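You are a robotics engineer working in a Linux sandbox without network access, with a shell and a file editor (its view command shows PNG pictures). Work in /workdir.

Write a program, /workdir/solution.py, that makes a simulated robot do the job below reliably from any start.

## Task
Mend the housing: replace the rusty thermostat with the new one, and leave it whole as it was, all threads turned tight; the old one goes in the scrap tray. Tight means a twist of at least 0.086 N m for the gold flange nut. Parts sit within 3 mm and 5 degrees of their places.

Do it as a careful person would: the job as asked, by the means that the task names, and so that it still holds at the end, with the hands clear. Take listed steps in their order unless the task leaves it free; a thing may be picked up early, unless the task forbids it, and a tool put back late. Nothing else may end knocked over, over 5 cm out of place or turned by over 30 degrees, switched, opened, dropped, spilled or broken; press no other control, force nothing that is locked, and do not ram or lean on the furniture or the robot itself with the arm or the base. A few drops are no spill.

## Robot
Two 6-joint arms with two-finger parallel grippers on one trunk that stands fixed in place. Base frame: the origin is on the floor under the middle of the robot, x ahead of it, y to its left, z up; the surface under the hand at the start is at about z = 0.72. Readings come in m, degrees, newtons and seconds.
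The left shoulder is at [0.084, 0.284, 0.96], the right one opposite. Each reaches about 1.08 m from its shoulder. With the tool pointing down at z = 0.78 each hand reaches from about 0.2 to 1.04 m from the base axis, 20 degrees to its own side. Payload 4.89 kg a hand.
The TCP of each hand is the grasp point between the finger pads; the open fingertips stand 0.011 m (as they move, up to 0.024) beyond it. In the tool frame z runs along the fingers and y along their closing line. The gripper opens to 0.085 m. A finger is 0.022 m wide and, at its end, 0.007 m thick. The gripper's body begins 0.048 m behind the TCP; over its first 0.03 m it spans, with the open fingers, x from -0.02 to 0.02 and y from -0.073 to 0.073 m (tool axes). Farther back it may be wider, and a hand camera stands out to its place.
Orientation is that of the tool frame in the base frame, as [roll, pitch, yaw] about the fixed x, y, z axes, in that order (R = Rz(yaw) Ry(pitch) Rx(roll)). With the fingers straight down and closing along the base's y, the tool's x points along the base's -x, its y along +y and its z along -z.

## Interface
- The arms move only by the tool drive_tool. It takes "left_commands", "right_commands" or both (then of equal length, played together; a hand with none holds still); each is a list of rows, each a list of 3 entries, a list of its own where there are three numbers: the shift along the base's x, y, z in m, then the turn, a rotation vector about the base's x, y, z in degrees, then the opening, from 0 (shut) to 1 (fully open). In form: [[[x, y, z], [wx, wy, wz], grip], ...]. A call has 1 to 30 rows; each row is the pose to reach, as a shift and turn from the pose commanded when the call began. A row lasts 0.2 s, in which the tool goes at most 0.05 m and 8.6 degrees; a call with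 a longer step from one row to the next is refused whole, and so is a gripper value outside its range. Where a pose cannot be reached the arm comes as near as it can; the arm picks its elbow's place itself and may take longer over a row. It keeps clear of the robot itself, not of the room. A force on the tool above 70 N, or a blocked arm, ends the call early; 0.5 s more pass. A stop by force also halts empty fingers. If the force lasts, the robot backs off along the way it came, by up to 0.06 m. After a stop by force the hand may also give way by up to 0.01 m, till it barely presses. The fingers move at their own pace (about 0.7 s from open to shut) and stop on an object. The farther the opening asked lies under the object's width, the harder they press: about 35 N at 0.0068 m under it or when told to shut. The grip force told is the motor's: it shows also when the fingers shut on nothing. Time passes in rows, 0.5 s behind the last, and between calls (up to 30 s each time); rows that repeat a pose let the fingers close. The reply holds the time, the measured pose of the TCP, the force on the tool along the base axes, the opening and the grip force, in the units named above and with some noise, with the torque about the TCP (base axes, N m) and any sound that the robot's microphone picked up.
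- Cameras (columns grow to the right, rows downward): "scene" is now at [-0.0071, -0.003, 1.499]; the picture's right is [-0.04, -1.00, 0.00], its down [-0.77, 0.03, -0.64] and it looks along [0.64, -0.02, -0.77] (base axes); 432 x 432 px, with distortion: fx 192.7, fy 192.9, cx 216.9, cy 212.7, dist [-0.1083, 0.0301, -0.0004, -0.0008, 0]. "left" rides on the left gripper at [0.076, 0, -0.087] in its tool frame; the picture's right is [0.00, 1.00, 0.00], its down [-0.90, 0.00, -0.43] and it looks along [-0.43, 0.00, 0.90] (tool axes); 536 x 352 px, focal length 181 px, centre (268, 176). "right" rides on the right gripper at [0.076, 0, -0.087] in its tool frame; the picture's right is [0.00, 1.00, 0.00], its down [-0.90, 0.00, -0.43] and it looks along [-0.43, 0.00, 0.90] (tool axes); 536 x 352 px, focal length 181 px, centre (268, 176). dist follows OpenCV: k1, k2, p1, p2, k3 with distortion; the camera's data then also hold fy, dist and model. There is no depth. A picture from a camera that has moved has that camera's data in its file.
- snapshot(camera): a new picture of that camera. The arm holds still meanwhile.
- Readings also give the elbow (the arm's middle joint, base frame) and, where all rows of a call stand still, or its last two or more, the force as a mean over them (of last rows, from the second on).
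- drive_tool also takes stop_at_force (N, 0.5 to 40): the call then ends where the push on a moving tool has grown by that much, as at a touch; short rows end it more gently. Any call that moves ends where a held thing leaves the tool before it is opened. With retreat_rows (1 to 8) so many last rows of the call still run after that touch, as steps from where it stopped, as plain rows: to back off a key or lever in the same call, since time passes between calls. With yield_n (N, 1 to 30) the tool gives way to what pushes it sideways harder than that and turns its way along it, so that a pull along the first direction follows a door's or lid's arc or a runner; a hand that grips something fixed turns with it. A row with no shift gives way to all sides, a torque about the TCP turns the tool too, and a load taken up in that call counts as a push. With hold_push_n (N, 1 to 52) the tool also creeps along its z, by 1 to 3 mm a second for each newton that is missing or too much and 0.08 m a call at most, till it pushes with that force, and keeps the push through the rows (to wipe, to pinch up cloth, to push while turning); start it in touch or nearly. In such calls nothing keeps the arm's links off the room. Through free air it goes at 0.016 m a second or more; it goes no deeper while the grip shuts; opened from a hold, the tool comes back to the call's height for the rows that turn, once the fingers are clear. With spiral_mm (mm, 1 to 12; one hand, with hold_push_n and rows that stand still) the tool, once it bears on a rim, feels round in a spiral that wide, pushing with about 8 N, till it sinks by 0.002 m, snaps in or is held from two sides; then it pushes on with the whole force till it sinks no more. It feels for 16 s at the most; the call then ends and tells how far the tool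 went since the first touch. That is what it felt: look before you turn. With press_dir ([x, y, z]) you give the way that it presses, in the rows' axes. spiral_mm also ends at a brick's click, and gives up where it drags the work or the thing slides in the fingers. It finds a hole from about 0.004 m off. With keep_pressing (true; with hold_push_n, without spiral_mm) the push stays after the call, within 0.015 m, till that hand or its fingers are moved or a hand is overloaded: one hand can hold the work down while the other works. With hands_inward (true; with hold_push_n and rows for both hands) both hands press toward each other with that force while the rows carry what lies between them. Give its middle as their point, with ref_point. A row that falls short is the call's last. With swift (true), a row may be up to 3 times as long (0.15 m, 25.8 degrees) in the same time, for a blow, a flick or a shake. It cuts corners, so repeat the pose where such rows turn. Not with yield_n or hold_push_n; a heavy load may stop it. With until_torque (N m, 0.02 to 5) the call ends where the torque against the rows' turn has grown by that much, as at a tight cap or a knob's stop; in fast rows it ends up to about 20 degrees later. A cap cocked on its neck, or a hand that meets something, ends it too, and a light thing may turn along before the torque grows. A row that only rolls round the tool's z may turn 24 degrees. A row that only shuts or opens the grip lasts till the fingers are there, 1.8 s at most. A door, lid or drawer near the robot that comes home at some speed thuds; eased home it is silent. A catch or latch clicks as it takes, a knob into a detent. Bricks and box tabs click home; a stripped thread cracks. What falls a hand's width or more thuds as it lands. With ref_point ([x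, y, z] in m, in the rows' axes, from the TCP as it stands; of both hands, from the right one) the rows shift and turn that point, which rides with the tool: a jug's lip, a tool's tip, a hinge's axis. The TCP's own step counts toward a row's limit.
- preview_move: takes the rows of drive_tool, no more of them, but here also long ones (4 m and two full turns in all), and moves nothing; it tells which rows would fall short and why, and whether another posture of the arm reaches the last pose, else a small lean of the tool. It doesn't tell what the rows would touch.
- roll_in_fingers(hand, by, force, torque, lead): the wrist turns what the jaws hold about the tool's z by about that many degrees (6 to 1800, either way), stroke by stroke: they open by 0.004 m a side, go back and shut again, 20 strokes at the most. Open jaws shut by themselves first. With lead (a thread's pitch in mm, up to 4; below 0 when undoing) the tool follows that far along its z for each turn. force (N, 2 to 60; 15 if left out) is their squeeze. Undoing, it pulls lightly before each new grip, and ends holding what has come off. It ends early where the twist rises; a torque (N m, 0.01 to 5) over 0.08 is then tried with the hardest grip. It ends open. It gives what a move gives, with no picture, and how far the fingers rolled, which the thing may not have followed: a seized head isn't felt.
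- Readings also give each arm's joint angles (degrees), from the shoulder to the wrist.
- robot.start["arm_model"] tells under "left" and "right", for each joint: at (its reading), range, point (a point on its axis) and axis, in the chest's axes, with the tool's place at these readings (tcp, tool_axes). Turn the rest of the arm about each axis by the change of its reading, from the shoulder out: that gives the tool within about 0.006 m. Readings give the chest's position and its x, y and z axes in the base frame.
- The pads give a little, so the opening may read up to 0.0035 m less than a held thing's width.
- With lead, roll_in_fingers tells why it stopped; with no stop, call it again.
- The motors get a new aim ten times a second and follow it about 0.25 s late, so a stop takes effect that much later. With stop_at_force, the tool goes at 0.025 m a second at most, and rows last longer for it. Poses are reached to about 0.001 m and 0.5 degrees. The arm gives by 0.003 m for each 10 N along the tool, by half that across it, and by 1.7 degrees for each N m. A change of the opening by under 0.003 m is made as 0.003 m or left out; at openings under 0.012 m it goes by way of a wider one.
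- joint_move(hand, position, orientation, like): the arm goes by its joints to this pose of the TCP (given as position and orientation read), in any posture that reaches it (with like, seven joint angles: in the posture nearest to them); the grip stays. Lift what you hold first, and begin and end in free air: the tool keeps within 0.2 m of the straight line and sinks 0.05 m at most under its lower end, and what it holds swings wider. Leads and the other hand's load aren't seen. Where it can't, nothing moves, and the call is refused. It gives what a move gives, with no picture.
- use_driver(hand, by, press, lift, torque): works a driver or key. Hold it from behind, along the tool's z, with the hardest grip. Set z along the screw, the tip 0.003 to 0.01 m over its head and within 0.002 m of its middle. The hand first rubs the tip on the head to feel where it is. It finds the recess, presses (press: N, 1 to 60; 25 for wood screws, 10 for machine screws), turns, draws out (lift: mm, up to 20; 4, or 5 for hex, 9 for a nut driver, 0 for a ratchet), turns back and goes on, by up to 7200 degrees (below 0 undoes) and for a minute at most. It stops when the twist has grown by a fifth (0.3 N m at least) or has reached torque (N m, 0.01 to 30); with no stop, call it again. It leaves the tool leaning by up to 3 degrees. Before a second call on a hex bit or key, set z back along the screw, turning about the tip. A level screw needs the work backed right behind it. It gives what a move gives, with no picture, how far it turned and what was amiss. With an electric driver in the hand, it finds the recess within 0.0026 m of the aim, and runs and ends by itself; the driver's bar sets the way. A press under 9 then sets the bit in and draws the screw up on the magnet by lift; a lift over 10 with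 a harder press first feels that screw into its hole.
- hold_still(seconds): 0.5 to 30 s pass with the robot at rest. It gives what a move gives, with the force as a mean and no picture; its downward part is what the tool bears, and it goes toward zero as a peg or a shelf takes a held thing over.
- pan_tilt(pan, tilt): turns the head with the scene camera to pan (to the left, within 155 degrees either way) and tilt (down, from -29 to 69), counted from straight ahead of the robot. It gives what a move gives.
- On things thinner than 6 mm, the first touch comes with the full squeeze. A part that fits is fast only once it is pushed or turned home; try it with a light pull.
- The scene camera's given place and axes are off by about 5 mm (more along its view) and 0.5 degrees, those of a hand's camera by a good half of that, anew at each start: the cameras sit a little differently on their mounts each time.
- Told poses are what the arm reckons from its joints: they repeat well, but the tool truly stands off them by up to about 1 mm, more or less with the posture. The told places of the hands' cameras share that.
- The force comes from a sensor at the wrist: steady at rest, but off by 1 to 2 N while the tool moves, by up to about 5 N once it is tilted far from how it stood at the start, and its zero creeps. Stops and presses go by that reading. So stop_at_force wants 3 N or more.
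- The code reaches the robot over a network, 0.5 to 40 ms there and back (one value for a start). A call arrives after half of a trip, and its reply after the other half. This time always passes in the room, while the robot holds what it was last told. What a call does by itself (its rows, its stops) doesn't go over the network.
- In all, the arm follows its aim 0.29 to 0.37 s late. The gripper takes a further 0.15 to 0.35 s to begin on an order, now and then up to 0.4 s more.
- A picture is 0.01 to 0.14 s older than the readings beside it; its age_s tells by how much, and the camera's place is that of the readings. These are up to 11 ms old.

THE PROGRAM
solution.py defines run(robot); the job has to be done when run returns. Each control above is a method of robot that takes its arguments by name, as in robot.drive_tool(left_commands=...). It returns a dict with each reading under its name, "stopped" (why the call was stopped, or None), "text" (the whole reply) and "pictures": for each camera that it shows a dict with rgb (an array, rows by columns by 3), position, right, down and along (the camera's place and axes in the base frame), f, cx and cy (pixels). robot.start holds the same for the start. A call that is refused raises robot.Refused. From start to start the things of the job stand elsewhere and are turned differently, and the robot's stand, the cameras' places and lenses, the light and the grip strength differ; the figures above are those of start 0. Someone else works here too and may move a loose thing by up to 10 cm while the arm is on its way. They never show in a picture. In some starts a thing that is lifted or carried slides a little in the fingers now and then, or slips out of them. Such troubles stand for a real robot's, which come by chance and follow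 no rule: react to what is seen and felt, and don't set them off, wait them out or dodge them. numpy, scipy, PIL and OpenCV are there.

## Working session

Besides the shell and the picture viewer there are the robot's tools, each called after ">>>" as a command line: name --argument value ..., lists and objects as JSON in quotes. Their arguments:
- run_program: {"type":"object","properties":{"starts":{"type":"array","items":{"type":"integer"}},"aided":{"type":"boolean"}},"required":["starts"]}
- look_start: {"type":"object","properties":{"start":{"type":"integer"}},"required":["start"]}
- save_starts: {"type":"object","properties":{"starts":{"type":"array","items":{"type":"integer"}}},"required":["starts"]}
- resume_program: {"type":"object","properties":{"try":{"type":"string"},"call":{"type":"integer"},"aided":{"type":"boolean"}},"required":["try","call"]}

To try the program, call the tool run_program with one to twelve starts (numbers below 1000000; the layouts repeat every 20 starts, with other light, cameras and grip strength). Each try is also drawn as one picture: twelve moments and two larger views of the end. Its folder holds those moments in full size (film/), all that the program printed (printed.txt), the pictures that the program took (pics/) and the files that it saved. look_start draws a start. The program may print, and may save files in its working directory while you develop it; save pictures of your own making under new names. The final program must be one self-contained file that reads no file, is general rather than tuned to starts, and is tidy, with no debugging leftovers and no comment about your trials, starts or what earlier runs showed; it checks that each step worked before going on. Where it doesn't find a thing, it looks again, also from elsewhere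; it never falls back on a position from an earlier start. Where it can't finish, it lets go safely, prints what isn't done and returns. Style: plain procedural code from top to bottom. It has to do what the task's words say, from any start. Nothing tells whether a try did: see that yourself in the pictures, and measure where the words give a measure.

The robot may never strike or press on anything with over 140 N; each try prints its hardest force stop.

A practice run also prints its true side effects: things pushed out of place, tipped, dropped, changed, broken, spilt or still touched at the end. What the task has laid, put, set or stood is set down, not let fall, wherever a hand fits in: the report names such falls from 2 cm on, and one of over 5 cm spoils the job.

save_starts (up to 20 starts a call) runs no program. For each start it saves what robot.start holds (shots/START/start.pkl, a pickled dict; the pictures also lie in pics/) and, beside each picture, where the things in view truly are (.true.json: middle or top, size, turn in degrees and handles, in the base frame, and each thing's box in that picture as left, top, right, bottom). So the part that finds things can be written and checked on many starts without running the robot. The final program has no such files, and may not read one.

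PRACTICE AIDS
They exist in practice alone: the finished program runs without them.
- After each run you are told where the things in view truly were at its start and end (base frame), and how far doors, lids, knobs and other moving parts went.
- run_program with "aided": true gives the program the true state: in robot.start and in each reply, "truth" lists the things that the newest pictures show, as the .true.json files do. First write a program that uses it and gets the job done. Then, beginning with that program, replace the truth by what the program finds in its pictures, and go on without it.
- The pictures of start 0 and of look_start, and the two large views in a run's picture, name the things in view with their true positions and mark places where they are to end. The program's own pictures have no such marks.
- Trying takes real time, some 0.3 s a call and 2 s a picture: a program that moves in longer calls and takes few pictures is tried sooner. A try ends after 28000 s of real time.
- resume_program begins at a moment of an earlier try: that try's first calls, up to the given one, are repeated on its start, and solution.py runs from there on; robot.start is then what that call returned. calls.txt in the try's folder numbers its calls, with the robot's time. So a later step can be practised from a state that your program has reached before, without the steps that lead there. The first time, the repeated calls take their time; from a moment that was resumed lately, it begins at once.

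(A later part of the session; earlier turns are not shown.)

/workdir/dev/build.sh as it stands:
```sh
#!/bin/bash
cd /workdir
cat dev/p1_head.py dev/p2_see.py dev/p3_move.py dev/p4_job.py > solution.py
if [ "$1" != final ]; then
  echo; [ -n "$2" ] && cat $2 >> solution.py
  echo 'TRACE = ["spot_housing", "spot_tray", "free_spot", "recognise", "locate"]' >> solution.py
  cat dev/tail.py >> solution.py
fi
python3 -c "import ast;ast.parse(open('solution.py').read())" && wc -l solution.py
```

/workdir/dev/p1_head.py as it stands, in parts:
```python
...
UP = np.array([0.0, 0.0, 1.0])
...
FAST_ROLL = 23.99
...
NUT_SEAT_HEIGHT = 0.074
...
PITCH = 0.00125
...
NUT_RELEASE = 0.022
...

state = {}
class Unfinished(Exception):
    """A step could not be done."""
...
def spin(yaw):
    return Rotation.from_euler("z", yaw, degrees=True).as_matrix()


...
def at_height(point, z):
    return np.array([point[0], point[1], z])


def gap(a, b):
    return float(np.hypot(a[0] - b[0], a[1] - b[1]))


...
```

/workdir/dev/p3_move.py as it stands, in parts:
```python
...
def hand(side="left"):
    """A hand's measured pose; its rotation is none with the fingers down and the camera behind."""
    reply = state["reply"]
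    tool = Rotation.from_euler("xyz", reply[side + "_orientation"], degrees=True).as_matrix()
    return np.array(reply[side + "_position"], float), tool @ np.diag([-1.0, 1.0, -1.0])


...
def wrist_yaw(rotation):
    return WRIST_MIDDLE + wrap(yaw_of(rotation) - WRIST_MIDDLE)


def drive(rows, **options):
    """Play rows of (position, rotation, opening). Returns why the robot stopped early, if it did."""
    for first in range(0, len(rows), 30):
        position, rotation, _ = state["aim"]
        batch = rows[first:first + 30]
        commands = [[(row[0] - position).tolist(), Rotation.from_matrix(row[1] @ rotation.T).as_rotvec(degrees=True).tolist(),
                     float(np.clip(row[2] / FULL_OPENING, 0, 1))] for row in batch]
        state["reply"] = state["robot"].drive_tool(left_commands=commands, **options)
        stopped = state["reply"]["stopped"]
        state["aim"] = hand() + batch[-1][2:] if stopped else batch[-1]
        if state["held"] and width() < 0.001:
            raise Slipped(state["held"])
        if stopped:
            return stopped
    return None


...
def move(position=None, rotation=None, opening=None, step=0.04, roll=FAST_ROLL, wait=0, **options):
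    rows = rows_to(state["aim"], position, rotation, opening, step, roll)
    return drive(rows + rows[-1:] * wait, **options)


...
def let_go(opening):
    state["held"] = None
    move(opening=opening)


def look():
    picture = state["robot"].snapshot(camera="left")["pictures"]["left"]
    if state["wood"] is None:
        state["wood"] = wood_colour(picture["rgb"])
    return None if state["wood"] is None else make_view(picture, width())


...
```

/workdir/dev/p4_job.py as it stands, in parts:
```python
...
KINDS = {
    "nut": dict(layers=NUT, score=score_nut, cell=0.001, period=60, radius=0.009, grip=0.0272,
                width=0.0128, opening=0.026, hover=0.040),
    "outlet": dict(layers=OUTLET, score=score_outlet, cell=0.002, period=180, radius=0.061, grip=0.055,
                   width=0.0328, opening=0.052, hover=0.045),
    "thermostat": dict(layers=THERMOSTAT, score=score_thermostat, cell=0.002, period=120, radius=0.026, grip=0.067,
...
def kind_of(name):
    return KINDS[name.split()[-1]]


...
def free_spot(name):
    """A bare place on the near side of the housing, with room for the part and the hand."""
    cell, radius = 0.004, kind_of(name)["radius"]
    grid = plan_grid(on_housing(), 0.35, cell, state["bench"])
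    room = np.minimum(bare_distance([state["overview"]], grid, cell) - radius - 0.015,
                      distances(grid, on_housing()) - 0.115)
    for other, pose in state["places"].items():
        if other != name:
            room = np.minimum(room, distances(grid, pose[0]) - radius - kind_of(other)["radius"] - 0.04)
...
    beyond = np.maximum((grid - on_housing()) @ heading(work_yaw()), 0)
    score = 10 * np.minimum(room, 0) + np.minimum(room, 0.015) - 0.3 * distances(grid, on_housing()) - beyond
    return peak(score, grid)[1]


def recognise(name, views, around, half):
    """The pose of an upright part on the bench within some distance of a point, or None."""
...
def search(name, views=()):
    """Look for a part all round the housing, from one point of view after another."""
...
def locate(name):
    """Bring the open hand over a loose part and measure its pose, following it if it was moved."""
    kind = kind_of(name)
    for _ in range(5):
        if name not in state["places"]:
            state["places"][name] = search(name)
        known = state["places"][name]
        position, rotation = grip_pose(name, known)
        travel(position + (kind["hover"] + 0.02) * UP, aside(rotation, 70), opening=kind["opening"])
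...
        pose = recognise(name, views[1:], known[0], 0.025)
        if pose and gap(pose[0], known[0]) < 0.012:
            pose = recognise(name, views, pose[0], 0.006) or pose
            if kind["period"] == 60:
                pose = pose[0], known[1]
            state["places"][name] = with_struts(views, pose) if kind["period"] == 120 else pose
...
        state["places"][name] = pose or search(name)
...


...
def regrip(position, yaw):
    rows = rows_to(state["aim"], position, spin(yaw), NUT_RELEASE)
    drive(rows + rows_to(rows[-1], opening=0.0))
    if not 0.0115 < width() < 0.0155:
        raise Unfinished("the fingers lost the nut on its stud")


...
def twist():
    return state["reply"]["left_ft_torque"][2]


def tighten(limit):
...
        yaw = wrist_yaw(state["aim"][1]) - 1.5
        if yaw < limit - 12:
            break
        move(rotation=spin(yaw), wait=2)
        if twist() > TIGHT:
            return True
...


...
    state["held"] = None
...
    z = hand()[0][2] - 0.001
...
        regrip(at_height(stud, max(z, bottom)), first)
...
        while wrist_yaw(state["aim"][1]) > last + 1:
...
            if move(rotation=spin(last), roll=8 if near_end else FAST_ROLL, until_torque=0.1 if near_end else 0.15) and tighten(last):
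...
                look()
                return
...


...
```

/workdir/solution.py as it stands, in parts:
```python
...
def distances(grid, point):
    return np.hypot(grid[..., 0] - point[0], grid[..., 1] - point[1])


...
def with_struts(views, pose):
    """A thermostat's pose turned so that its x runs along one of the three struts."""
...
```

```bash
cd /workdir; for s in 1 2 3 4; do echo == $s; grep -B1 "tighten" runs/009_start$s/log.txt | sed 's/STOP.*/STOP/; s/handle>screw_on//' | cut -c1-130; done; grep -c "seat>lower" runs/009_start*/log.txt
```

```text
== 1
#192 t388.7  [0.7394, 0.0764, 0.8225] y66.8 F [0.4, 0.0, -0.1] Tz -0.08 w 0.0132 g 20.9 STOP
#193 t391.1 >tighten [0.7394, 0.0764, 0.8225] y66.0 F [0.1, 0.1, 2.1] Tz 0.06 w 0.0129 g 20.9  
#194 t392.4 >tighten [0.7394, 0.0764, 0.8225] y64.4 F [0.9, 0.8, 2.3] Tz 0.11 w 0.0132 g 21.2  
#195 t393.7 >tighten [0.7394, 0.0764, 0.8224] y63.0 F [-0.6, 0.6, 3.4] Tz 0.07 w 0.0132 g 21.3  
#196 t395.0 >tighten [0.7393, 0.0764, 0.8224] y61.6 F [-0.2, 0.3, 2.3] Tz 0.12 w 0.0132 g 20.6  
#197 t396.3 >tighten [0.7393, 0.0764, 0.8224] y59.8 F [0.6, -0.1, 2.1] Tz 0.1 w 0.0132 g 20.8  
#198 t397.6 >tighten [0.7393, 0.0764, 0.8224] y58.4 F [0.1, -0.6, 2.5] Tz 0.14 w 0.0132 g 20.9  
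#199 t398.9 >tighten [0.7393, 0.0764, 0.8224] y57.1 F [-0.4, 0.4, 3.4] Tz 0.13 w 0.0132 g 21.1  
--
#202 t412.7  [0.7392, 0.0762, 0.82] y55.4 F [0.3, -0.1, 0.0] Tz 0.01 w 0.0132 g 20.5 STOP
#203 t414.2 >tighten [0.7392, 0.0761, 0.82] y54.5 F [-0.1, 0.2, 0.5] Tz 0.17 w 0.0132 g 20.5  
--
#240 t508.2  [0.8101, 0.1472, 0.8211] y69.2 F [1.1, -0.6, -0.7] Tz -0.07 w 0.0132 g 20.8 STOP
#241 t509.7 >tighten [0.8101, 0.1473, 0.8211] y68.0 F [0.8, 0.0, -0.3] Tz 0.09 w 0.0132 g 21.2  
#242 t511.0 >tighten [0.8101, 0.1473, 0.8211] y66.6 F [0.3, 0.3, -0.4] Tz 0.08 w 0.0132 g 20.9  
#243 t512.3 >tighten [0.8101, 0.1473, 0.8211] y65.2 F [0.6, -0.2, -0.4] Tz 0.09 w 0.0132 g 21.2  
#244 t513.6 >tighten [0.8101, 0.1473, 0.8211] y63.8 F [0.5, -0.4, -0.6] Tz 0.12 w 0.0132 g 20.6  
#245 t515.0 >tighten [0.8101, 0.1473, 0.8211] y62.3 F [1.1, -0.6, -0.2] Tz 0.12 w 0.0132 g 20.8  
#246 t516.2 >tighten [0.8101, 0.1473, 0.8211] y60.9 F [1.3, -0.5, -0.2] Tz 0.17 w 0.0132 g 20.7  
== 2
#215 t405.9  [0.6328, 0.1123, 0.8232] y66.0 F [-0.1, 0.8, 0.4] Tz -0.1 w 0.0129 g 42.9 STOP
#216 t408.1 >tighten [0.6328, 0.1123, 0.8232] y65.1 F [0.0, 1.0, 2.0] Tz 0.08 w 0.0129 g 43.2  
#217 t409.4 >tighten [0.6328, 0.1122, 0.8232] y63.7 F [-0.2, 0.7, 2.9] Tz 0.09 w 0.0129 g 42.9  
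#218 t410.6 >tighten [0.6328, 0.1124, 0.8232] y62.1 F [-0.6, 0.9, 3.9] Tz 0.11 w 0.0129 g 43.3  
#219 t411.8 >tighten [0.6328, 0.1124, 0.8232] y60.7 F [-0.1, 0.4, 3.2] Tz 0.11 w 0.0129 g 43.0  
#220 t413.1 >tighten [0.6328, 0.1123, 0.8232] y59.1 F [-0.5, 1.0, 3.5] Tz 0.12 w 0.0132 g 42.4  
#221 t414.3 >tighten [0.6328, 0.1123, 0.8232] y57.8 F [0.3, 1.0, 2.8] Tz 0.15 w 0.0132 g 43.1  
#222 t415.5 >tighten [0.6328, 0.1123, 0.8232] y56.3 F [0.3, 0.2, 3.3] Tz 0.2 w 0.0132 g 43.0  
--
#260 t509.3  [0.7035, 0.1828, 0.8228] y69.5 F [-0.2, 1.1, 0.8] Tz -0.09 w 0.0129 g 42.6 STOP
#261 t511.6 >tighten [0.7035, 0.1828, 0.8228] y68.2 F [0.1, 1.3, 3.2] Tz 0.05 w 0.0129 g 43.2  
#262 t512.8 >tighten [0.7035, 0.1828, 0.8227] y66.9 F [-0.1, 1.0, 2.6] Tz 0.07 w 0.0129 g 43.0  
#263 t514.0 >tighten [0.7035, 0.1828, 0.8227] y65.5 F [0.4, 1.2, 3.4] Tz 0.08 w 0.0129 g 43.1  
#264 t515.3 >tighten [0.7035, 0.1827, 0.8227] y64.1 F [0.5, 0.9, 2.8] Tz 0.08 w 0.0129 g 42.2  
#265 t516.5 >tighten [0.7034, 0.1827, 0.8227] y62.6 F [0.4, 0.8, 3.3] Tz 0.14 w 0.0132 g 42.9  
#266 t517.7 >tighten [0.7034, 0.1827, 0.8227] y60.9 F [0.5, 1.0, 3.3] Tz 0.12 w 0.0132 g 42.5  
#267 t519.0 >tighten [0.7034, 0.1827, 0.8227] y59.6 F [1.4, 0.4, 2.4] Tz 0.13 w 0.0132 g 43.6  
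#268 t520.0  [0.7033, 0.1826, 0.8226] y54.7 F [0.0, 0.5, 1.8] Tz -0.21 w 0.0132 g 43.2 STOP
#269 t521.2 >tighten [0.7033, 0.1827, 0.8226] y53.7 F [0.6, 0.5, 0.5] Tz 0.14 w 0.0129 g 42.6  
#270 t522.4 >tighten [0.7033, 0.1827, 0.8226] y52.4 F [0.2, -0.1, 0.6] Tz 0.2 w 0.0132 g 43.1  
== 3
#192 t384.3  [0.6329, -0.0284, 0.8211] y68.4 F [1.5, 0.4, 0.2] Tz -0.08 w 0.0132 g 20.8 STOP
#193 t385.8 >tighten [0.6329, -0.0284, 0.8211] y67.6 F [0.3, 0.6, 0.6] Tz 0.04 w 0.0132 g 20.7  
#194 t387.0 >tighten [0.6329, -0.0284, 0.8211] y66.2 F [1.0, -0.1, 0.3] Tz 0.06 w 0.0132 g 20.7  
#195 t388.3 >tighten [0.6329, -0.0284, 0.8211] y64.5 F [0.4, 1.2, 1.6] Tz 0.09 w 0.0132 g 20.9  
#196 t389.6 >tighten [0.6329, -0.0284, 0.8211] y63.1 F [-0.3, 0.5, 0.1] Tz 0.08 w 0.0132 g 21.1  
#197 t390.8 >tighten [0.6329, -0.0284, 0.8211] y61.7 F [-0.3, 0.0, 0.4] Tz 0.07 w 0.0132 g 20.9  
#198 t392.1 >tighten [0.6329, -0.0284, 0.8211] y60.1 F [0.0, 0.2, 1.0] Tz 0.14 w 0.0132 g 20.5  
#199 t393.4 >tighten [0.6329, -0.0284, 0.8211] y58.7 F [0.9, 0.1, 1.0] Tz 0.12 w 0.0132 g 20.8  
#200 t394.3  [0.6329, -0.0285, 0.8211] y56.2 F [0.2, 0.4, 0.5] Tz 0.02 w 0.0132 g 20.6 STOP
#201 t395.8 >tighten [0.633, -0.0284, 0.8211] y54.8 F [-0.2, 1.3, 0.1] Tz 0.15 w 0.0132 g 20.8  
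#202 t397.0 >tighten [0.633, -0.0284, 0.8211] y53.4 F [0.3, 0.5, 0.1] Tz 0.2 w 0.0136 g 21.1  
--
#239 t499.6  [0.7033, 0.0419, 0.8214] y63.9 F [0.2, 0.5, 0.6] Tz -0.14 w 0.0132 g 20.9 STOP
#240 t501.1 >tighten [0.7033, 0.0419, 0.8214] y63.2 F [0.4, 1.0, 0.8] Tz 0.01 w 0.0132 g 20.8  
#241 t502.4 >tighten [0.7033, 0.0419, 0.8214] y61.7 F [-0.2, 0.3, 0.5] Tz 0.06 w 0.0132 g 20.5  
#242 t503.6 >tighten [0.7033, 0.0419, 0.8214] y60.3 F [0.5, 0.4, 0.5] Tz 0.09 w 0.0132 g 21.1  
#243 t504.9 >tighten [0.7033, 0.0419, 0.8214] y58.9 F [1.0, 0.3, 0.9] Tz 0.17 w 0.0132 g 20.8  
== 4
#198 t390.8  [0.7032, 0.0426, 0.8208] y68.0 F [0.5, -0.5, 0.4] Tz -0.11 w 0.0129 g 27.3 STOP
#199 t392.3 >tighten [0.7033, 0.0427, 0.8208] y67.1 F [0.3, -0.1, 0.1] Tz 0.03 w 0.0133 g 27.6  
#200 t393.5 >tighten [0.7033, 0.0427, 0.8208] y65.5 F [0.5, 0.1, 0.1] Tz 0.05 w 0.0133 g 27.0  
#201 t394.8 >tighten [0.7033, 0.0427, 0.8207] y64.0 F [1.1, -0.4, -0.3] Tz 0.06 w 0.0133 g 27.0  
#202 t396.0 >tighten [0.7033, 0.0427, 0.8207] y62.6 F [0.2, 0.1, 0.4] Tz 0.05 w 0.0133 g 27.1  
#203 t397.2 >tighten [0.7033, 0.0427, 0.8207] y61.1 F [0.5, -0.6, -0.1] Tz 0.09 w 0.0133 g 27.4  
#204 t398.5 >tighten [0.7033, 0.0427, 0.8207] y59.5 F [0.7, 0.0, -0.6] Tz 0.09 w 0.0133 g 26.8  
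#205 t399.8 >tighten [0.7033, 0.0427, 0.8207] y58.1 F [0.7, 0.2, 0.0] Tz 0.1 w 0.0133 g 26.4  
#206 t400.7  [0.7033, 0.0427, 0.8207] y53.8 F [0.9, 0.0, 0.0] Tz -0.06 w 0.0133 g 27.1 STOP
#207 t402.1 >tighten [0.7033, 0.0427, 0.8207] y52.6 F [0.5, -0.2, -0.6] Tz 0.11 w 0.0133 g 27.2  
#208 t403.4 >tighten [0.7033, 0.0427, 0.8207] y51.3 F [-0.1, -0.2, -0.5] Tz 0.13 w 0.0133 g 27.1  
#209 t404.7 >tighten [0.7033, 0.0427, 0.8207] y49.9 F [0.6, 0.1, -0.2] Tz 0.16 w 0.0136 g 26.9  
--
#246 t499.0  [0.7736, 0.1134, 0.8214] y69.5 F [0.6, -0.7, -0.2] Tz -0.12 w 0.0133 g 26.9 STOP
#247 t500.5 >tighten [0.7737, 0.1134, 0.8214] y68.4 F [0.7, 0.0, 0.2] Tz 0.06 w 0.0133 g 26.9  
#248 t501.7 >tighten [0.7737, 0.1134, 0.8214] y66.9 F [1.0, -0.2, -0.7] Tz 0.07 w 0.0133 g 27.1  
#249 t503.0 >tighten [0.7737, 0.1134, 0.8214] y65.5 F [0.6, -0.3, 0.2] Tz 0.06 w 0.0133 g 26.7  
#250 t504.2 >tighten [0.7737, 0.1134, 0.8214] y64.1 F [0.1, 0.1, 0.4] Tz 0.08 w 0.0133 g 26.7  
#251 t505.5 >tighten [0.7737, 0.1135, 0.8214] y62.6 F [0.3, 0.0, 0.3] Tz 0.13 w 0.0133 g 26.9  
#252 t506.7 >tighten [0.7737, 0.1134, 0.8214] y61.1 F [1.3, -0.3, -0.3] Tz 0.13 w 0.0133 g 27.0  
#253 t508.0 >tighten [0.7738, 0.1134, 0.8214] y59.6 F [0.1, -0.3, -0.1] Tz 0.13 w 0.0133 g 27.3  
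#254 t508.9  [0.7737, 0.1134, 0.8214] y57.2 F [0.5, 0.0, -0.2] Tz -0.05 w 0.0133 g 27.0 STOP
#255 t510.1 >tighten [0.7738, 0.1135, 0.8214] y56.0 F [0.3, 0.2, 0.1] Tz 0.11 w 0.0133 g 26.2  
#256 t511.4 >tighten [0.7738, 0.1134, 0.8214] y54.7 F [0.4, 0.2, -0.2] Tz 0.14 w 0.0133 g 26.8  
#257 t512.6 >tighten [0.7738, 0.1135, 0.8214] y53.2 F [0.3, 0.5, 0.6] Tz 0.16 w 0.0136 g 26.6  
runs/009_start1/log.txt:4
runs/009_start2/log.txt:7
runs/009_start3/log.txt:4
runs/009_start4/log.txt:4
```

```bash
cd /workdir; sed -n '/^#124 /,/^#192 /p' runs/009_start2/log.txt | sed 's/STOP.*/STOP/; s/handle>//' | cut -c1-140; tail -1 runs/009_start2/log.txt; grep -h "seat>lower" runs/009_start[134]/log.txt | sed 's/STOP.*/STOP/; s/handle>//' | cut -c1-140; tail -qn1 runs/009_start[134]/log.txt
```

```text
#124 t250.8 fetch>locate>travel [0.7851, 0.1423, 0.8429] y-20.1 F [0.2, 0.6, 0.5] Tz 0.02 w 0.0297 g 0.1  
#125 PIC v023 fetch>locate>look held=None 
#126 t252.2 fetch>locate [0.7851, 0.1421, 0.8225] y-90.1 F [0.0, 1.5, 0.6] Tz 0.0 w 0.0297 g 0.1  
#127 PIC v024 fetch>locate>look held=None 
   = recognise new thermostat [0.7863 0.1443 0.7203] y0.0 t0.0
   = recognise new thermostat [0.7861 0.1442 0.7203] y0.0 t0.0
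   = locate new thermostat [0.7861 0.1442 0.7203] y84.0 t0.0
#128 t253.4 fetch>take [0.785, 0.1439, 0.804] y-96.1 F [-0.4, 0.5, 0.0] Tz 0.01 w 0.0297 g 0.1  
#129 t254.2 fetch>take>settle [0.786, 0.1442, 0.8024] y-96.1 F [0.3, 0.9, 0.2] Tz 0.02 w 0.0297 g 0.2  
#130 t255.7 fetch>take>lower [0.7858, 0.1443, 0.7865] y-96.1 F [0.4, 0.8, 0.1] Tz 0.02 w 0.0297 g 0.1  
#131 t256.9 fetch>take>shut_on [0.7857, 0.1443, 0.7865] y-96.1 F [0.3, 0.7, 0.5] Tz 0.01 w 0.0141 g 42.6  
#132 t258.8 fetch [0.7858, 0.1443, 0.7864] y-6.0 F [0.0, 0.8, -0.3] Tz 0.02 w 0.0228 g 0.1  
#133 t260.0 fetch>shut_on [0.7858, 0.1442, 0.7864] y-6.0 F [0.1, 0.8, -0.2] Tz 0.01 w 0.0141 g 42.6  
#134 t260.8 fetch [0.7857, 0.1441, 0.7964] y-6.0 F [0.0, 0.3, -1.2] Tz 0.0 w 0.0141 g 42.8  
#135 PIC v025 fetch>look held=new thermostat new thermostat [0.786, 0.145, 0.755] y85 t0 z0.730
#136 t263.3 fit>seat>carry>travel [0.6684, 0.1468, 0.8291] y14.8 F [0.5, 0.8, 0.0] Tz 0.01 w 0.0141 g 42.7  
#137 PIC v026 fit>seat>look held=new thermostat new thermostat [0.669, 0.148, 0.788] y105 t0 z0.762
#138 t264.2 fit>seat [0.6687, 0.1472, 0.8219] y14.8 F [0.0, 0.7, 0.0] Tz 0.03 w 0.0141 g 43.0  
#139 t265.4 fit>seat>lower [0.6685, 0.1472, 0.8169] y14.8 F [0.0, 0.7, -0.7] Tz 0.01 w 0.0141 g 42.6 STOP
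#140 t266.2 fit>seat [0.6685, 0.1473, 0.8212] y14.8 F [0.3, 0.6, -1.8] Tz 0.0 w 0.0141 g 42.2  
#141 t267.0 fit>seat [0.6695, 0.1477, 0.8225] y15.3 F [-0.3, 1.1, -1.0] Tz 0.0 w 0.0141 g 42.4  
#142 t268.2 fit>seat>lower [0.669, 0.1472, 0.8177] y15.3 F [-1.3, -0.1, -0.1] Tz 0.01 w 0.0141 g 43.2 STOP
#143 t269.0 fit>seat [0.6692, 0.1476, 0.822] y15.3 F [0.4, 0.5, -1.6] Tz -0.01 w 0.0141 g 43.1  
#144 t269.9 fit>seat [0.6691, 0.1484, 0.8226] y14.8 F [-0.1, 0.0, -0.9] Tz 0.0 w 0.0141 g 42.6  
#145 t271.1 fit>seat>lower [0.6691, 0.1484, 0.8174] y14.8 F [-0.1, -0.2, 0.7] Tz 0.02 w 0.0141 g 42.8 STOP
#146 t271.9 fit>seat [0.669, 0.1483, 0.8219] y14.8 F [0.2, 1.0, -0.9] Tz 0.0 w 0.0141 g 42.8  
#147 t272.7 fit>seat [0.6675, 0.1486, 0.8224] y14.8 F [0.4, 0.3, -1.3] Tz 0.0 w 0.0141 g 43.1  
#148 t274.0 fit>seat>lower [0.6674, 0.148, 0.8157] y14.8 F [0.2, 0.3, -1.0] Tz 0.01 w 0.0141 g 43.1 STOP
#149 t275.2 fit>let_go [0.6675, 0.148, 0.8159] y14.8 F [0.4, 0.2, -0.2] Tz 0.0 w 0.0297 g 0.0  
#150 t276.2 fit [0.6672, 0.1478, 0.8512] y14.8 F [0.0, 0.8, -0.4] Tz 0.0 w 0.0297 g 0.1  
#151 PIC v027 fit>look held=None new thermostat [0.668, 0.148, 0.773] y106 t0 z0.748
#152 t280.1 fetch>locate>travel [0.4006, -0.0687, 0.8407] y25.8 F [0.6, 0.9, 0.2] Tz 0.01 w 0.0528 g 0.1  
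#153 PIC v028 fetch>locate>look held=None 
#154 t281.6 fetch>locate [0.4005, -0.0689, 0.821] y-44.3 F [0.1, 0.3, 0.1] Tz 0.02 w 0.0528 g 0.1  
#155 PIC v029 fetch>locate>look held=None 
   = recognise outlet [ 0.3998 -0.0682  0.7203] y44.9 t0.0
   = recognise outlet [ 0.3997 -0.0684  0.7203] y44.9 t0.0
   = locate outlet [ 0.3997 -0.0684  0.7203] y44.9 t0.0
#156 t284.1 fetch>take [0.3999, -0.0681, 0.7915] y45.1 F [-0.1, 1.0, 0.0] Tz 0.03 w 0.0528 g 0.1  
#157 t285.5 fetch>take>lower [0.4, -0.0681, 0.7758] y45.1 F [0.3, 0.5, 0.8] Tz 0.03 w 0.0528 g 0.0  
#158 t287.5 fetch>take>shut_on [0.4, -0.0681, 0.7758] y45.1 F [0.3, 0.3, 1.0] Tz 0.03 w 0.0327 g 43.0  
#159 t289.6 fetch [0.4, -0.0682, 0.7759] y-45.1 F [-0.2, 0.7, 0.6] Tz 0.02 w 0.042 g 0.1  
#160 t291.4 fetch>shut_on [0.3999, -0.0682, 0.7759] y-45.1 F [0.0, 0.7, 0.8] Tz 0.0 w 0.0327 g 43.0  
#161 t292.2 fetch [0.3997, -0.0681, 0.786] y-45.1 F [-0.2, 0.5, -1.0] Tz 0.0 w 0.0327 g 42.7  
#162 PIC v030 fetch>look held=outlet coolant outlet [0.4, -0.068, 0.759] y-135 t0 z0.730
#163 t295.5 fit>seat>carry>travel [0.6682, 0.148, 0.8731] y-45.1 F [-0.5, 0.5, -0.8] Tz 0.01 w 0.0327 g 42.5  
#164 t296.3 fit>seat>carry>travel>settle [0.6682, 0.1468, 0.8726] y-45.1 F [-0.5, 0.8, -0.7] Tz 0.01 w 0.0327 g 42.8  
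#165 PIC v031 fit>seat>look held=outlet coolant outlet [0.668, 0.147, 0.846] y-135 t0 z0.817
#166 t297.2 fit>seat [0.6683, 0.1468, 0.865] y-44.6 F [0.3, 1.0, -0.2] Tz 0.02 w 0.0327 g 42.5  
#167 t299.7 fit>seat>lower [0.6681, 0.1471, 0.8359] y-44.6 F [0.8, 1.3, 0.8] Tz 0.03 w 0.0327 g 42.1 STOP
#168 t300.9 fit>let_go [0.6681, 0.1471, 0.8359] y-44.6 F [0.5, 1.2, 0.5] Tz 0.02 w 0.0519 g 0.1  
#169 t302.1 fit [0.6683, 0.1475, 0.8809] y-44.6 F [0.3, 0.6, -0.8] Tz -0.02 w 0.0519 g 0.1  
#170 PIC v032 fit>look held=None coolant outlet [0.668, 0.147, 0.809] y-135 t0 z0.780
#171 t305.4 fetch>locate>travel [0.5763, 0.2393, 0.8082] y25.0 F [-0.3, 0.7, 0.1] Tz 0.02 w 0.0261 g 0.2  
#172 PIC v033 fetch>locate>look held=None 
#173 t306.9 fetch>locate [0.5765, 0.2391, 0.7876] y-45.2 F [0.9, 0.9, 0.7] Tz 0.01 w 0.0261 g 0.1  
#174 PIC v034 fetch>locate>look held=None gold flange nut [0.583, 0.257, 0.726] y-17 t1 z0.720
   = recognise first nut [0.582  0.2518 0.7203] y40.0 t0.0
#175 t309.5 fetch>locate>travel [0.5823, 0.2517, 0.8081] y19.8 F [0.5, 0.4, 0.0] Tz 0.01 w 0.0261 g 0.1  
#176 PIC v035 fetch>locate>look held=None gold flange nut [0.605, 0.325, 0.725] y-20 t0 z0.720
#177 t310.9 fetch>locate [0.5827, 0.2515, 0.7874] y-50.3 F [0.4, 0.7, 0.5] Tz 0.02 w 0.0261 g 0.2  
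#178 PIC v036 fetch>locate>look held=None 
   = recognise first nut None
#179 t313.4 fetch>locate>search>overview>look_from>travel [0.5657, 0.1077, 1.01] y-45.5 F [0.7, 1.1, -0.1] Tz 0.0 w 0.0261 g 0.1  
#180 PIC v037 fetch>locate>search>overview>look_from>look held=None 
   = recognise first nut [0.6056 0.3242 0.7203] y0.0 t0.0
#181 t317.0 fetch>locate>travel [0.6059, 0.3244, 0.8076] y39.8 F [0.4, 1.4, 0.9] Tz 0.03 w 0.0261 g 0.1  
#182 PIC v038 fetch>locate>look held=None 
#183 t318.5 fetch>locate [0.6061, 0.3244, 0.7874] y-30.3 F [0.4, 0.5, 0.4] Tz 0.02 w 0.0261 g 0.2  
#184 PIC v039 fetch>locate>look held=None 
   = recognise first nut [0.6059 0.3244 0.7203] y0.0 t0.0
   = recognise first nut [0.6057 0.3248 0.7203] y0.0 t0.0
   = locate first nut [0.6057 0.3248 0.7203] y0.0 t0.0
#185 t320.5 fetch>take [0.6061, 0.3243, 0.7637] y30.0 F [0.0, 0.4, 0.5] Tz 0.02 w 0.0261 g 0.1  
#186 t321.9 fetch>take>lower [0.6061, 0.3244, 0.748] y29.9 F [0.4, 0.9, 0.1] Tz 0.02 w 0.0261 g 0.0  
#187 t323.1 fetch>take>shut_on [0.6061, 0.3245, 0.7482] y29.9 F [0.4, 1.4, 0.8] Tz 0.01 w 0.0147 g 42.7  
#188 t324.6 fetch [0.6059, 0.3245, 0.7475] y-0.4 F [0.1, 0.5, 0.6] Tz 0.01 w 0.0216 g 0.0  
#189 t325.8 fetch>shut_on [0.6059, 0.3246, 0.7476] y-0.4 F [0.0, 0.6, 0.5] Tz 0.01 w 0.0129 g 43.3  
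#190 t326.6 fetch [0.6059, 0.3244, 0.7576] y-0.4 F [0.5, 0.8, -0.2] Tz -0.01 w 0.0129 g 43.0  
#191 PIC v040 fetch>look held=first nut gold flange nut [0.606, 0.325, 0.736] y-30 t1 z0.730
#192 t329.9 screw_on>seat>carry>travel [0.633, 0.1114, 0.8437] y-45.2 F [-0.5, 1.0, -0.4] Tz 0.01 w 0.0129 g 42.8  
END {'mount': array([-2.1342,  3.6115, -4.7713, -0.0499,  0.1094, -0.2316]), 'bench': np.float64(0.7202999999999999), 'studs': {-1: array([0.633 , 0.1119, 0.7203]), 1: array([0.7038, 0.1826, 0.7203])}}
#136 t266.2 fit>seat>lower [0.7744, 0.1122, 0.8143] y15.2 F [0.4, 0.1, 0.7] Tz 0.03 w 0.0141 g 20.5 STOP
#154 t290.8 fit>seat>lower [0.7744, 0.1117, 0.8349] y-45.2 F [-0.2, 1.0, 0.7] Tz 0.03 w 0.0327 g 20.6 STOP
#172 t312.3 screw_on>seat>lower [0.7399, 0.0762, 0.8287] y-44.6 F [0.3, 0.1, 0.2] Tz 0.03 w 0.0129 g 21.0 STOP
#220 t434.2 screw_on>seat>lower [0.8106, 0.1471, 0.8291] y-44.5 F [0.8, -0.6, 0.1] Tz 0.01 w 0.0129 g 20.6 STOP
#136 t263.1 fit>seat>lower [0.6684, 0.0066, 0.8139] y14.6 F [-0.1, 0.8, 1.6] Tz 0.0 w 0.014 g 21.0 STOP
#154 t288.5 fit>seat>lower [0.6677, 0.0062, 0.8343] y-44.8 F [0.6, 0.3, 0.7] Tz -0.01 w 0.0328 g 20.7 STOP
#172 t309.8 screw_on>seat>lower [0.6328, -0.029, 0.8285] y-45.3 F [0.4, 0.4, 1.3] Tz 0.01 w 0.0127 g 21.0 STOP
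#219 t416.7 screw_on>seat>lower [0.7039, 0.0412, 0.8269] y-45.2 F [-0.3, 0.3, 0.3] Tz -0.01 w 0.0127 g 20.6 STOP
#141 t272.1 fit>seat>lower [0.7389, 0.0783, 0.8154] y15.0 F [0.0, -0.3, 0.8] Tz -0.01 w 0.014 g 26.6 STOP
#160 t295.8 fit>seat>lower [0.7381, 0.0781, 0.8348] y-44.9 F [0.9, 0.3, 0.3] Tz 0.0 w 0.0329 g 26.7 STOP
#178 t317.1 screw_on>seat>lower [0.7032, 0.043, 0.8289] y-45.1 F [-0.3, 0.8, 0.9] Tz 0.01 w 0.0129 g 27.3 STOP
#226 t424.0 screw_on>seat>lower [0.774, 0.1135, 0.8283] y-44.8 F [0.7, 0.1, 0.0] Tz -0.01 w 0.0129 g 26.7 STOP
END {'mount': array([ 1.221 ,  0.8427,  3.8641, -0.1555,  0.1902, -0.0206]), 'bench': np.float64(0.7198), 'studs': {-1: array([0.7394, 0.0765, 0.7198]), 1: array([0.8102, 0.1473, 0.7198])}}
END {'mount': array([-0.9666, -2.895 , -1.3154, -0.1914,  0.0323,  0.1715]), 'bench': np.float64(0.7196), 'studs': {-1: array([ 0.6326, -0.0287,  0.7196]), 1: array([0.7034, 0.0418, 0.7196])}}
END {'mount': array([-0.2217, -1.4929,  2.6952, -0.0331, -0.0545, -0.1926]), 'bench': np.float64(0.7199), 'studs': {-1: array([0.703 , 0.0429, 0.7199]), 1: array([0.7735, 0.1136, 0.7199])}}
```

```bash
cd /workdir; python3 - <<'E'
s=open('dev/p4_job.py').read()
a=s.index('        views = [look()]\n        move(position + kind["hover"]'); b=s.index('    raise Unfinished(f"the {name} could not be made out")')
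s=s[:a]+'''        views = [look()]
        move(position + kind["hover"] * UP, rotation)
        views.append(look())
        early, late = (recognise(name, [view], known[0], 0.03) for view in views)
        if early and late and gap(early[0], late[0]) < 0.002 and gap(late[0], known[0]) < 0.012:
            pose = recognise(name, views, late[0], 0.004) or late
            if kind["period"] == 60:
                pose = pose[0], known[1]
            state["places"][name] = with_struts(views, pose) if kind["period"] == 120 else pose
            return state["places"][name]
        state["places"][name] = late or search(name)
'''+s[b:]
s=s.replace("    for _ in range(5):\n        if name not in state","    for _ in range(7):\n        if name not in state")
a=s.index('def tighten('); b=s.index('def screw_on(')
s=s[:a]+'''def tighten(zero):
    """Turn on in small steps. Returns whether the nut then holds against the wanted twist."""
    twists = [0.0]
    for step in range(14):
        move(rotation=spin(wrist_yaw(state["aim"][1]) - (2.5 if twists[-1] < TIGHT - 0.03 else 1.2)), wait=1)
        twists.append(twist() - zero)
        if np.mean(twists[-2:]) > TIGHT:
            return True
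        if step > 3 and np.mean(twists[-3:]) < 0.04:
            break
    return False


'''+s[b:]
a=s.index('    state["held"] = None\n    bottom = stud'); b=s.index('    raise Unfinished(f"the {name} did not get tight")')
s=s[:a]+'''    let_go(NUT_RELEASE)
    zero = twist()
    bottom = stud[2] + NUT_SEAT_HEIGHT + KINDS["nut"]["grip"]
    z, yaw = hand()[0][2] - 0.001, first
    for stroke in range(16):
        regrip(at_height(stud, max(z, bottom)), yaw)
        z -= PITCH * (first - last) / 360
        near_end = z < bottom - 0.0005
        if move(rotation=spin(last), roll=8 if near_end else FAST_ROLL, until_torque=0.1 if near_end else 0.15):
            if wrist_yaw(state["aim"][1]) > last + 30 and tighten(zero):
                move(hand()[0] + 0.035 * UP, opening=NUT_RELEASE, step=0.02)
                look()
                return
        yaw = first - (first - wrist_yaw(state["aim"][1]) + 1) % 60 + 1
'''+s[b:]
s=s.replace('''    for spot in state["bad spots"]:
        room = np.minimum(room, distances(grid, spot) - 0.04)''','''    for spot in state["bad spots"]:
        room = np.minimum(room, distances(grid, spot) - 0.04)
    if kind_of(name)["period"] == 60 and "outlet" not in state["places"]:
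        room = np.minimum(room, distances(grid, free_spot("outlet")) - 0.11)''')
open('dev/p4_job.py','w').write(s)
s=open('dev/p3_move.py').read()
s=s.replace('''        state["aim"] = hand() + batch[-1][2:] if stopped else batch[-1]
''','''        state["aim"] = batch[-1]
        if stopped and "stop_at_force" in options and gap(hand()[0], batch[-1][0]) < 0.002:
            state["aim"] = (at_height(batch[-1][0], hand()[0][2]),) + batch[-1][1:]
        elif stopped:
            state["aim"] = hand() + batch[-1][2:]
''')
open('dev/p3_move.py','w').write(s)
E
sed -i 's/^TIGHT = 0.15/TIGHT = 0.14/' dev/p1_head.py; dev/build.sh dev; sed -n '/^def screw_on/,/^# ---/p' solution.py
```

```text
1008 solution.py
def screw_on(name, side):
    last, first = stroke_ends()
    stud = state["studs"][side]
    if not seat(stud + (NUT_SEAT_HEIGHT + THREAD_LENGTH) * UP, work_yaw(), 0.005):
        raise Unfinished(f"the {name} would not go on its stud")
    let_go(NUT_RELEASE)
    zero = twist()
    bottom = stud[2] + NUT_SEAT_HEIGHT + KINDS["nut"]["grip"]
    z, yaw = hand()[0][2] - 0.001, first
    for stroke in range(16):
        regrip(at_height(stud, max(z, bottom)), yaw)
        z -= PITCH * (first - last) / 360
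        near_end = z < bottom - 0.0005
        if move(rotation=spin(last), roll=8 if near_end else FAST_ROLL, until_torque=0.1 if near_end else 0.15):
            if wrist_yaw(state["aim"][1]) > last + 30 and tighten(zero):
                move(hand()[0] + 0.035 * UP, opening=NUT_RELEASE, step=0.02)
                look()
                return
        yaw = first - (first - wrist_yaw(state["aim"][1]) + 1) % 60 + 1
    raise Unfinished(f"the {name} did not get tight")


# ---------------------------------------------------------------- the job
```

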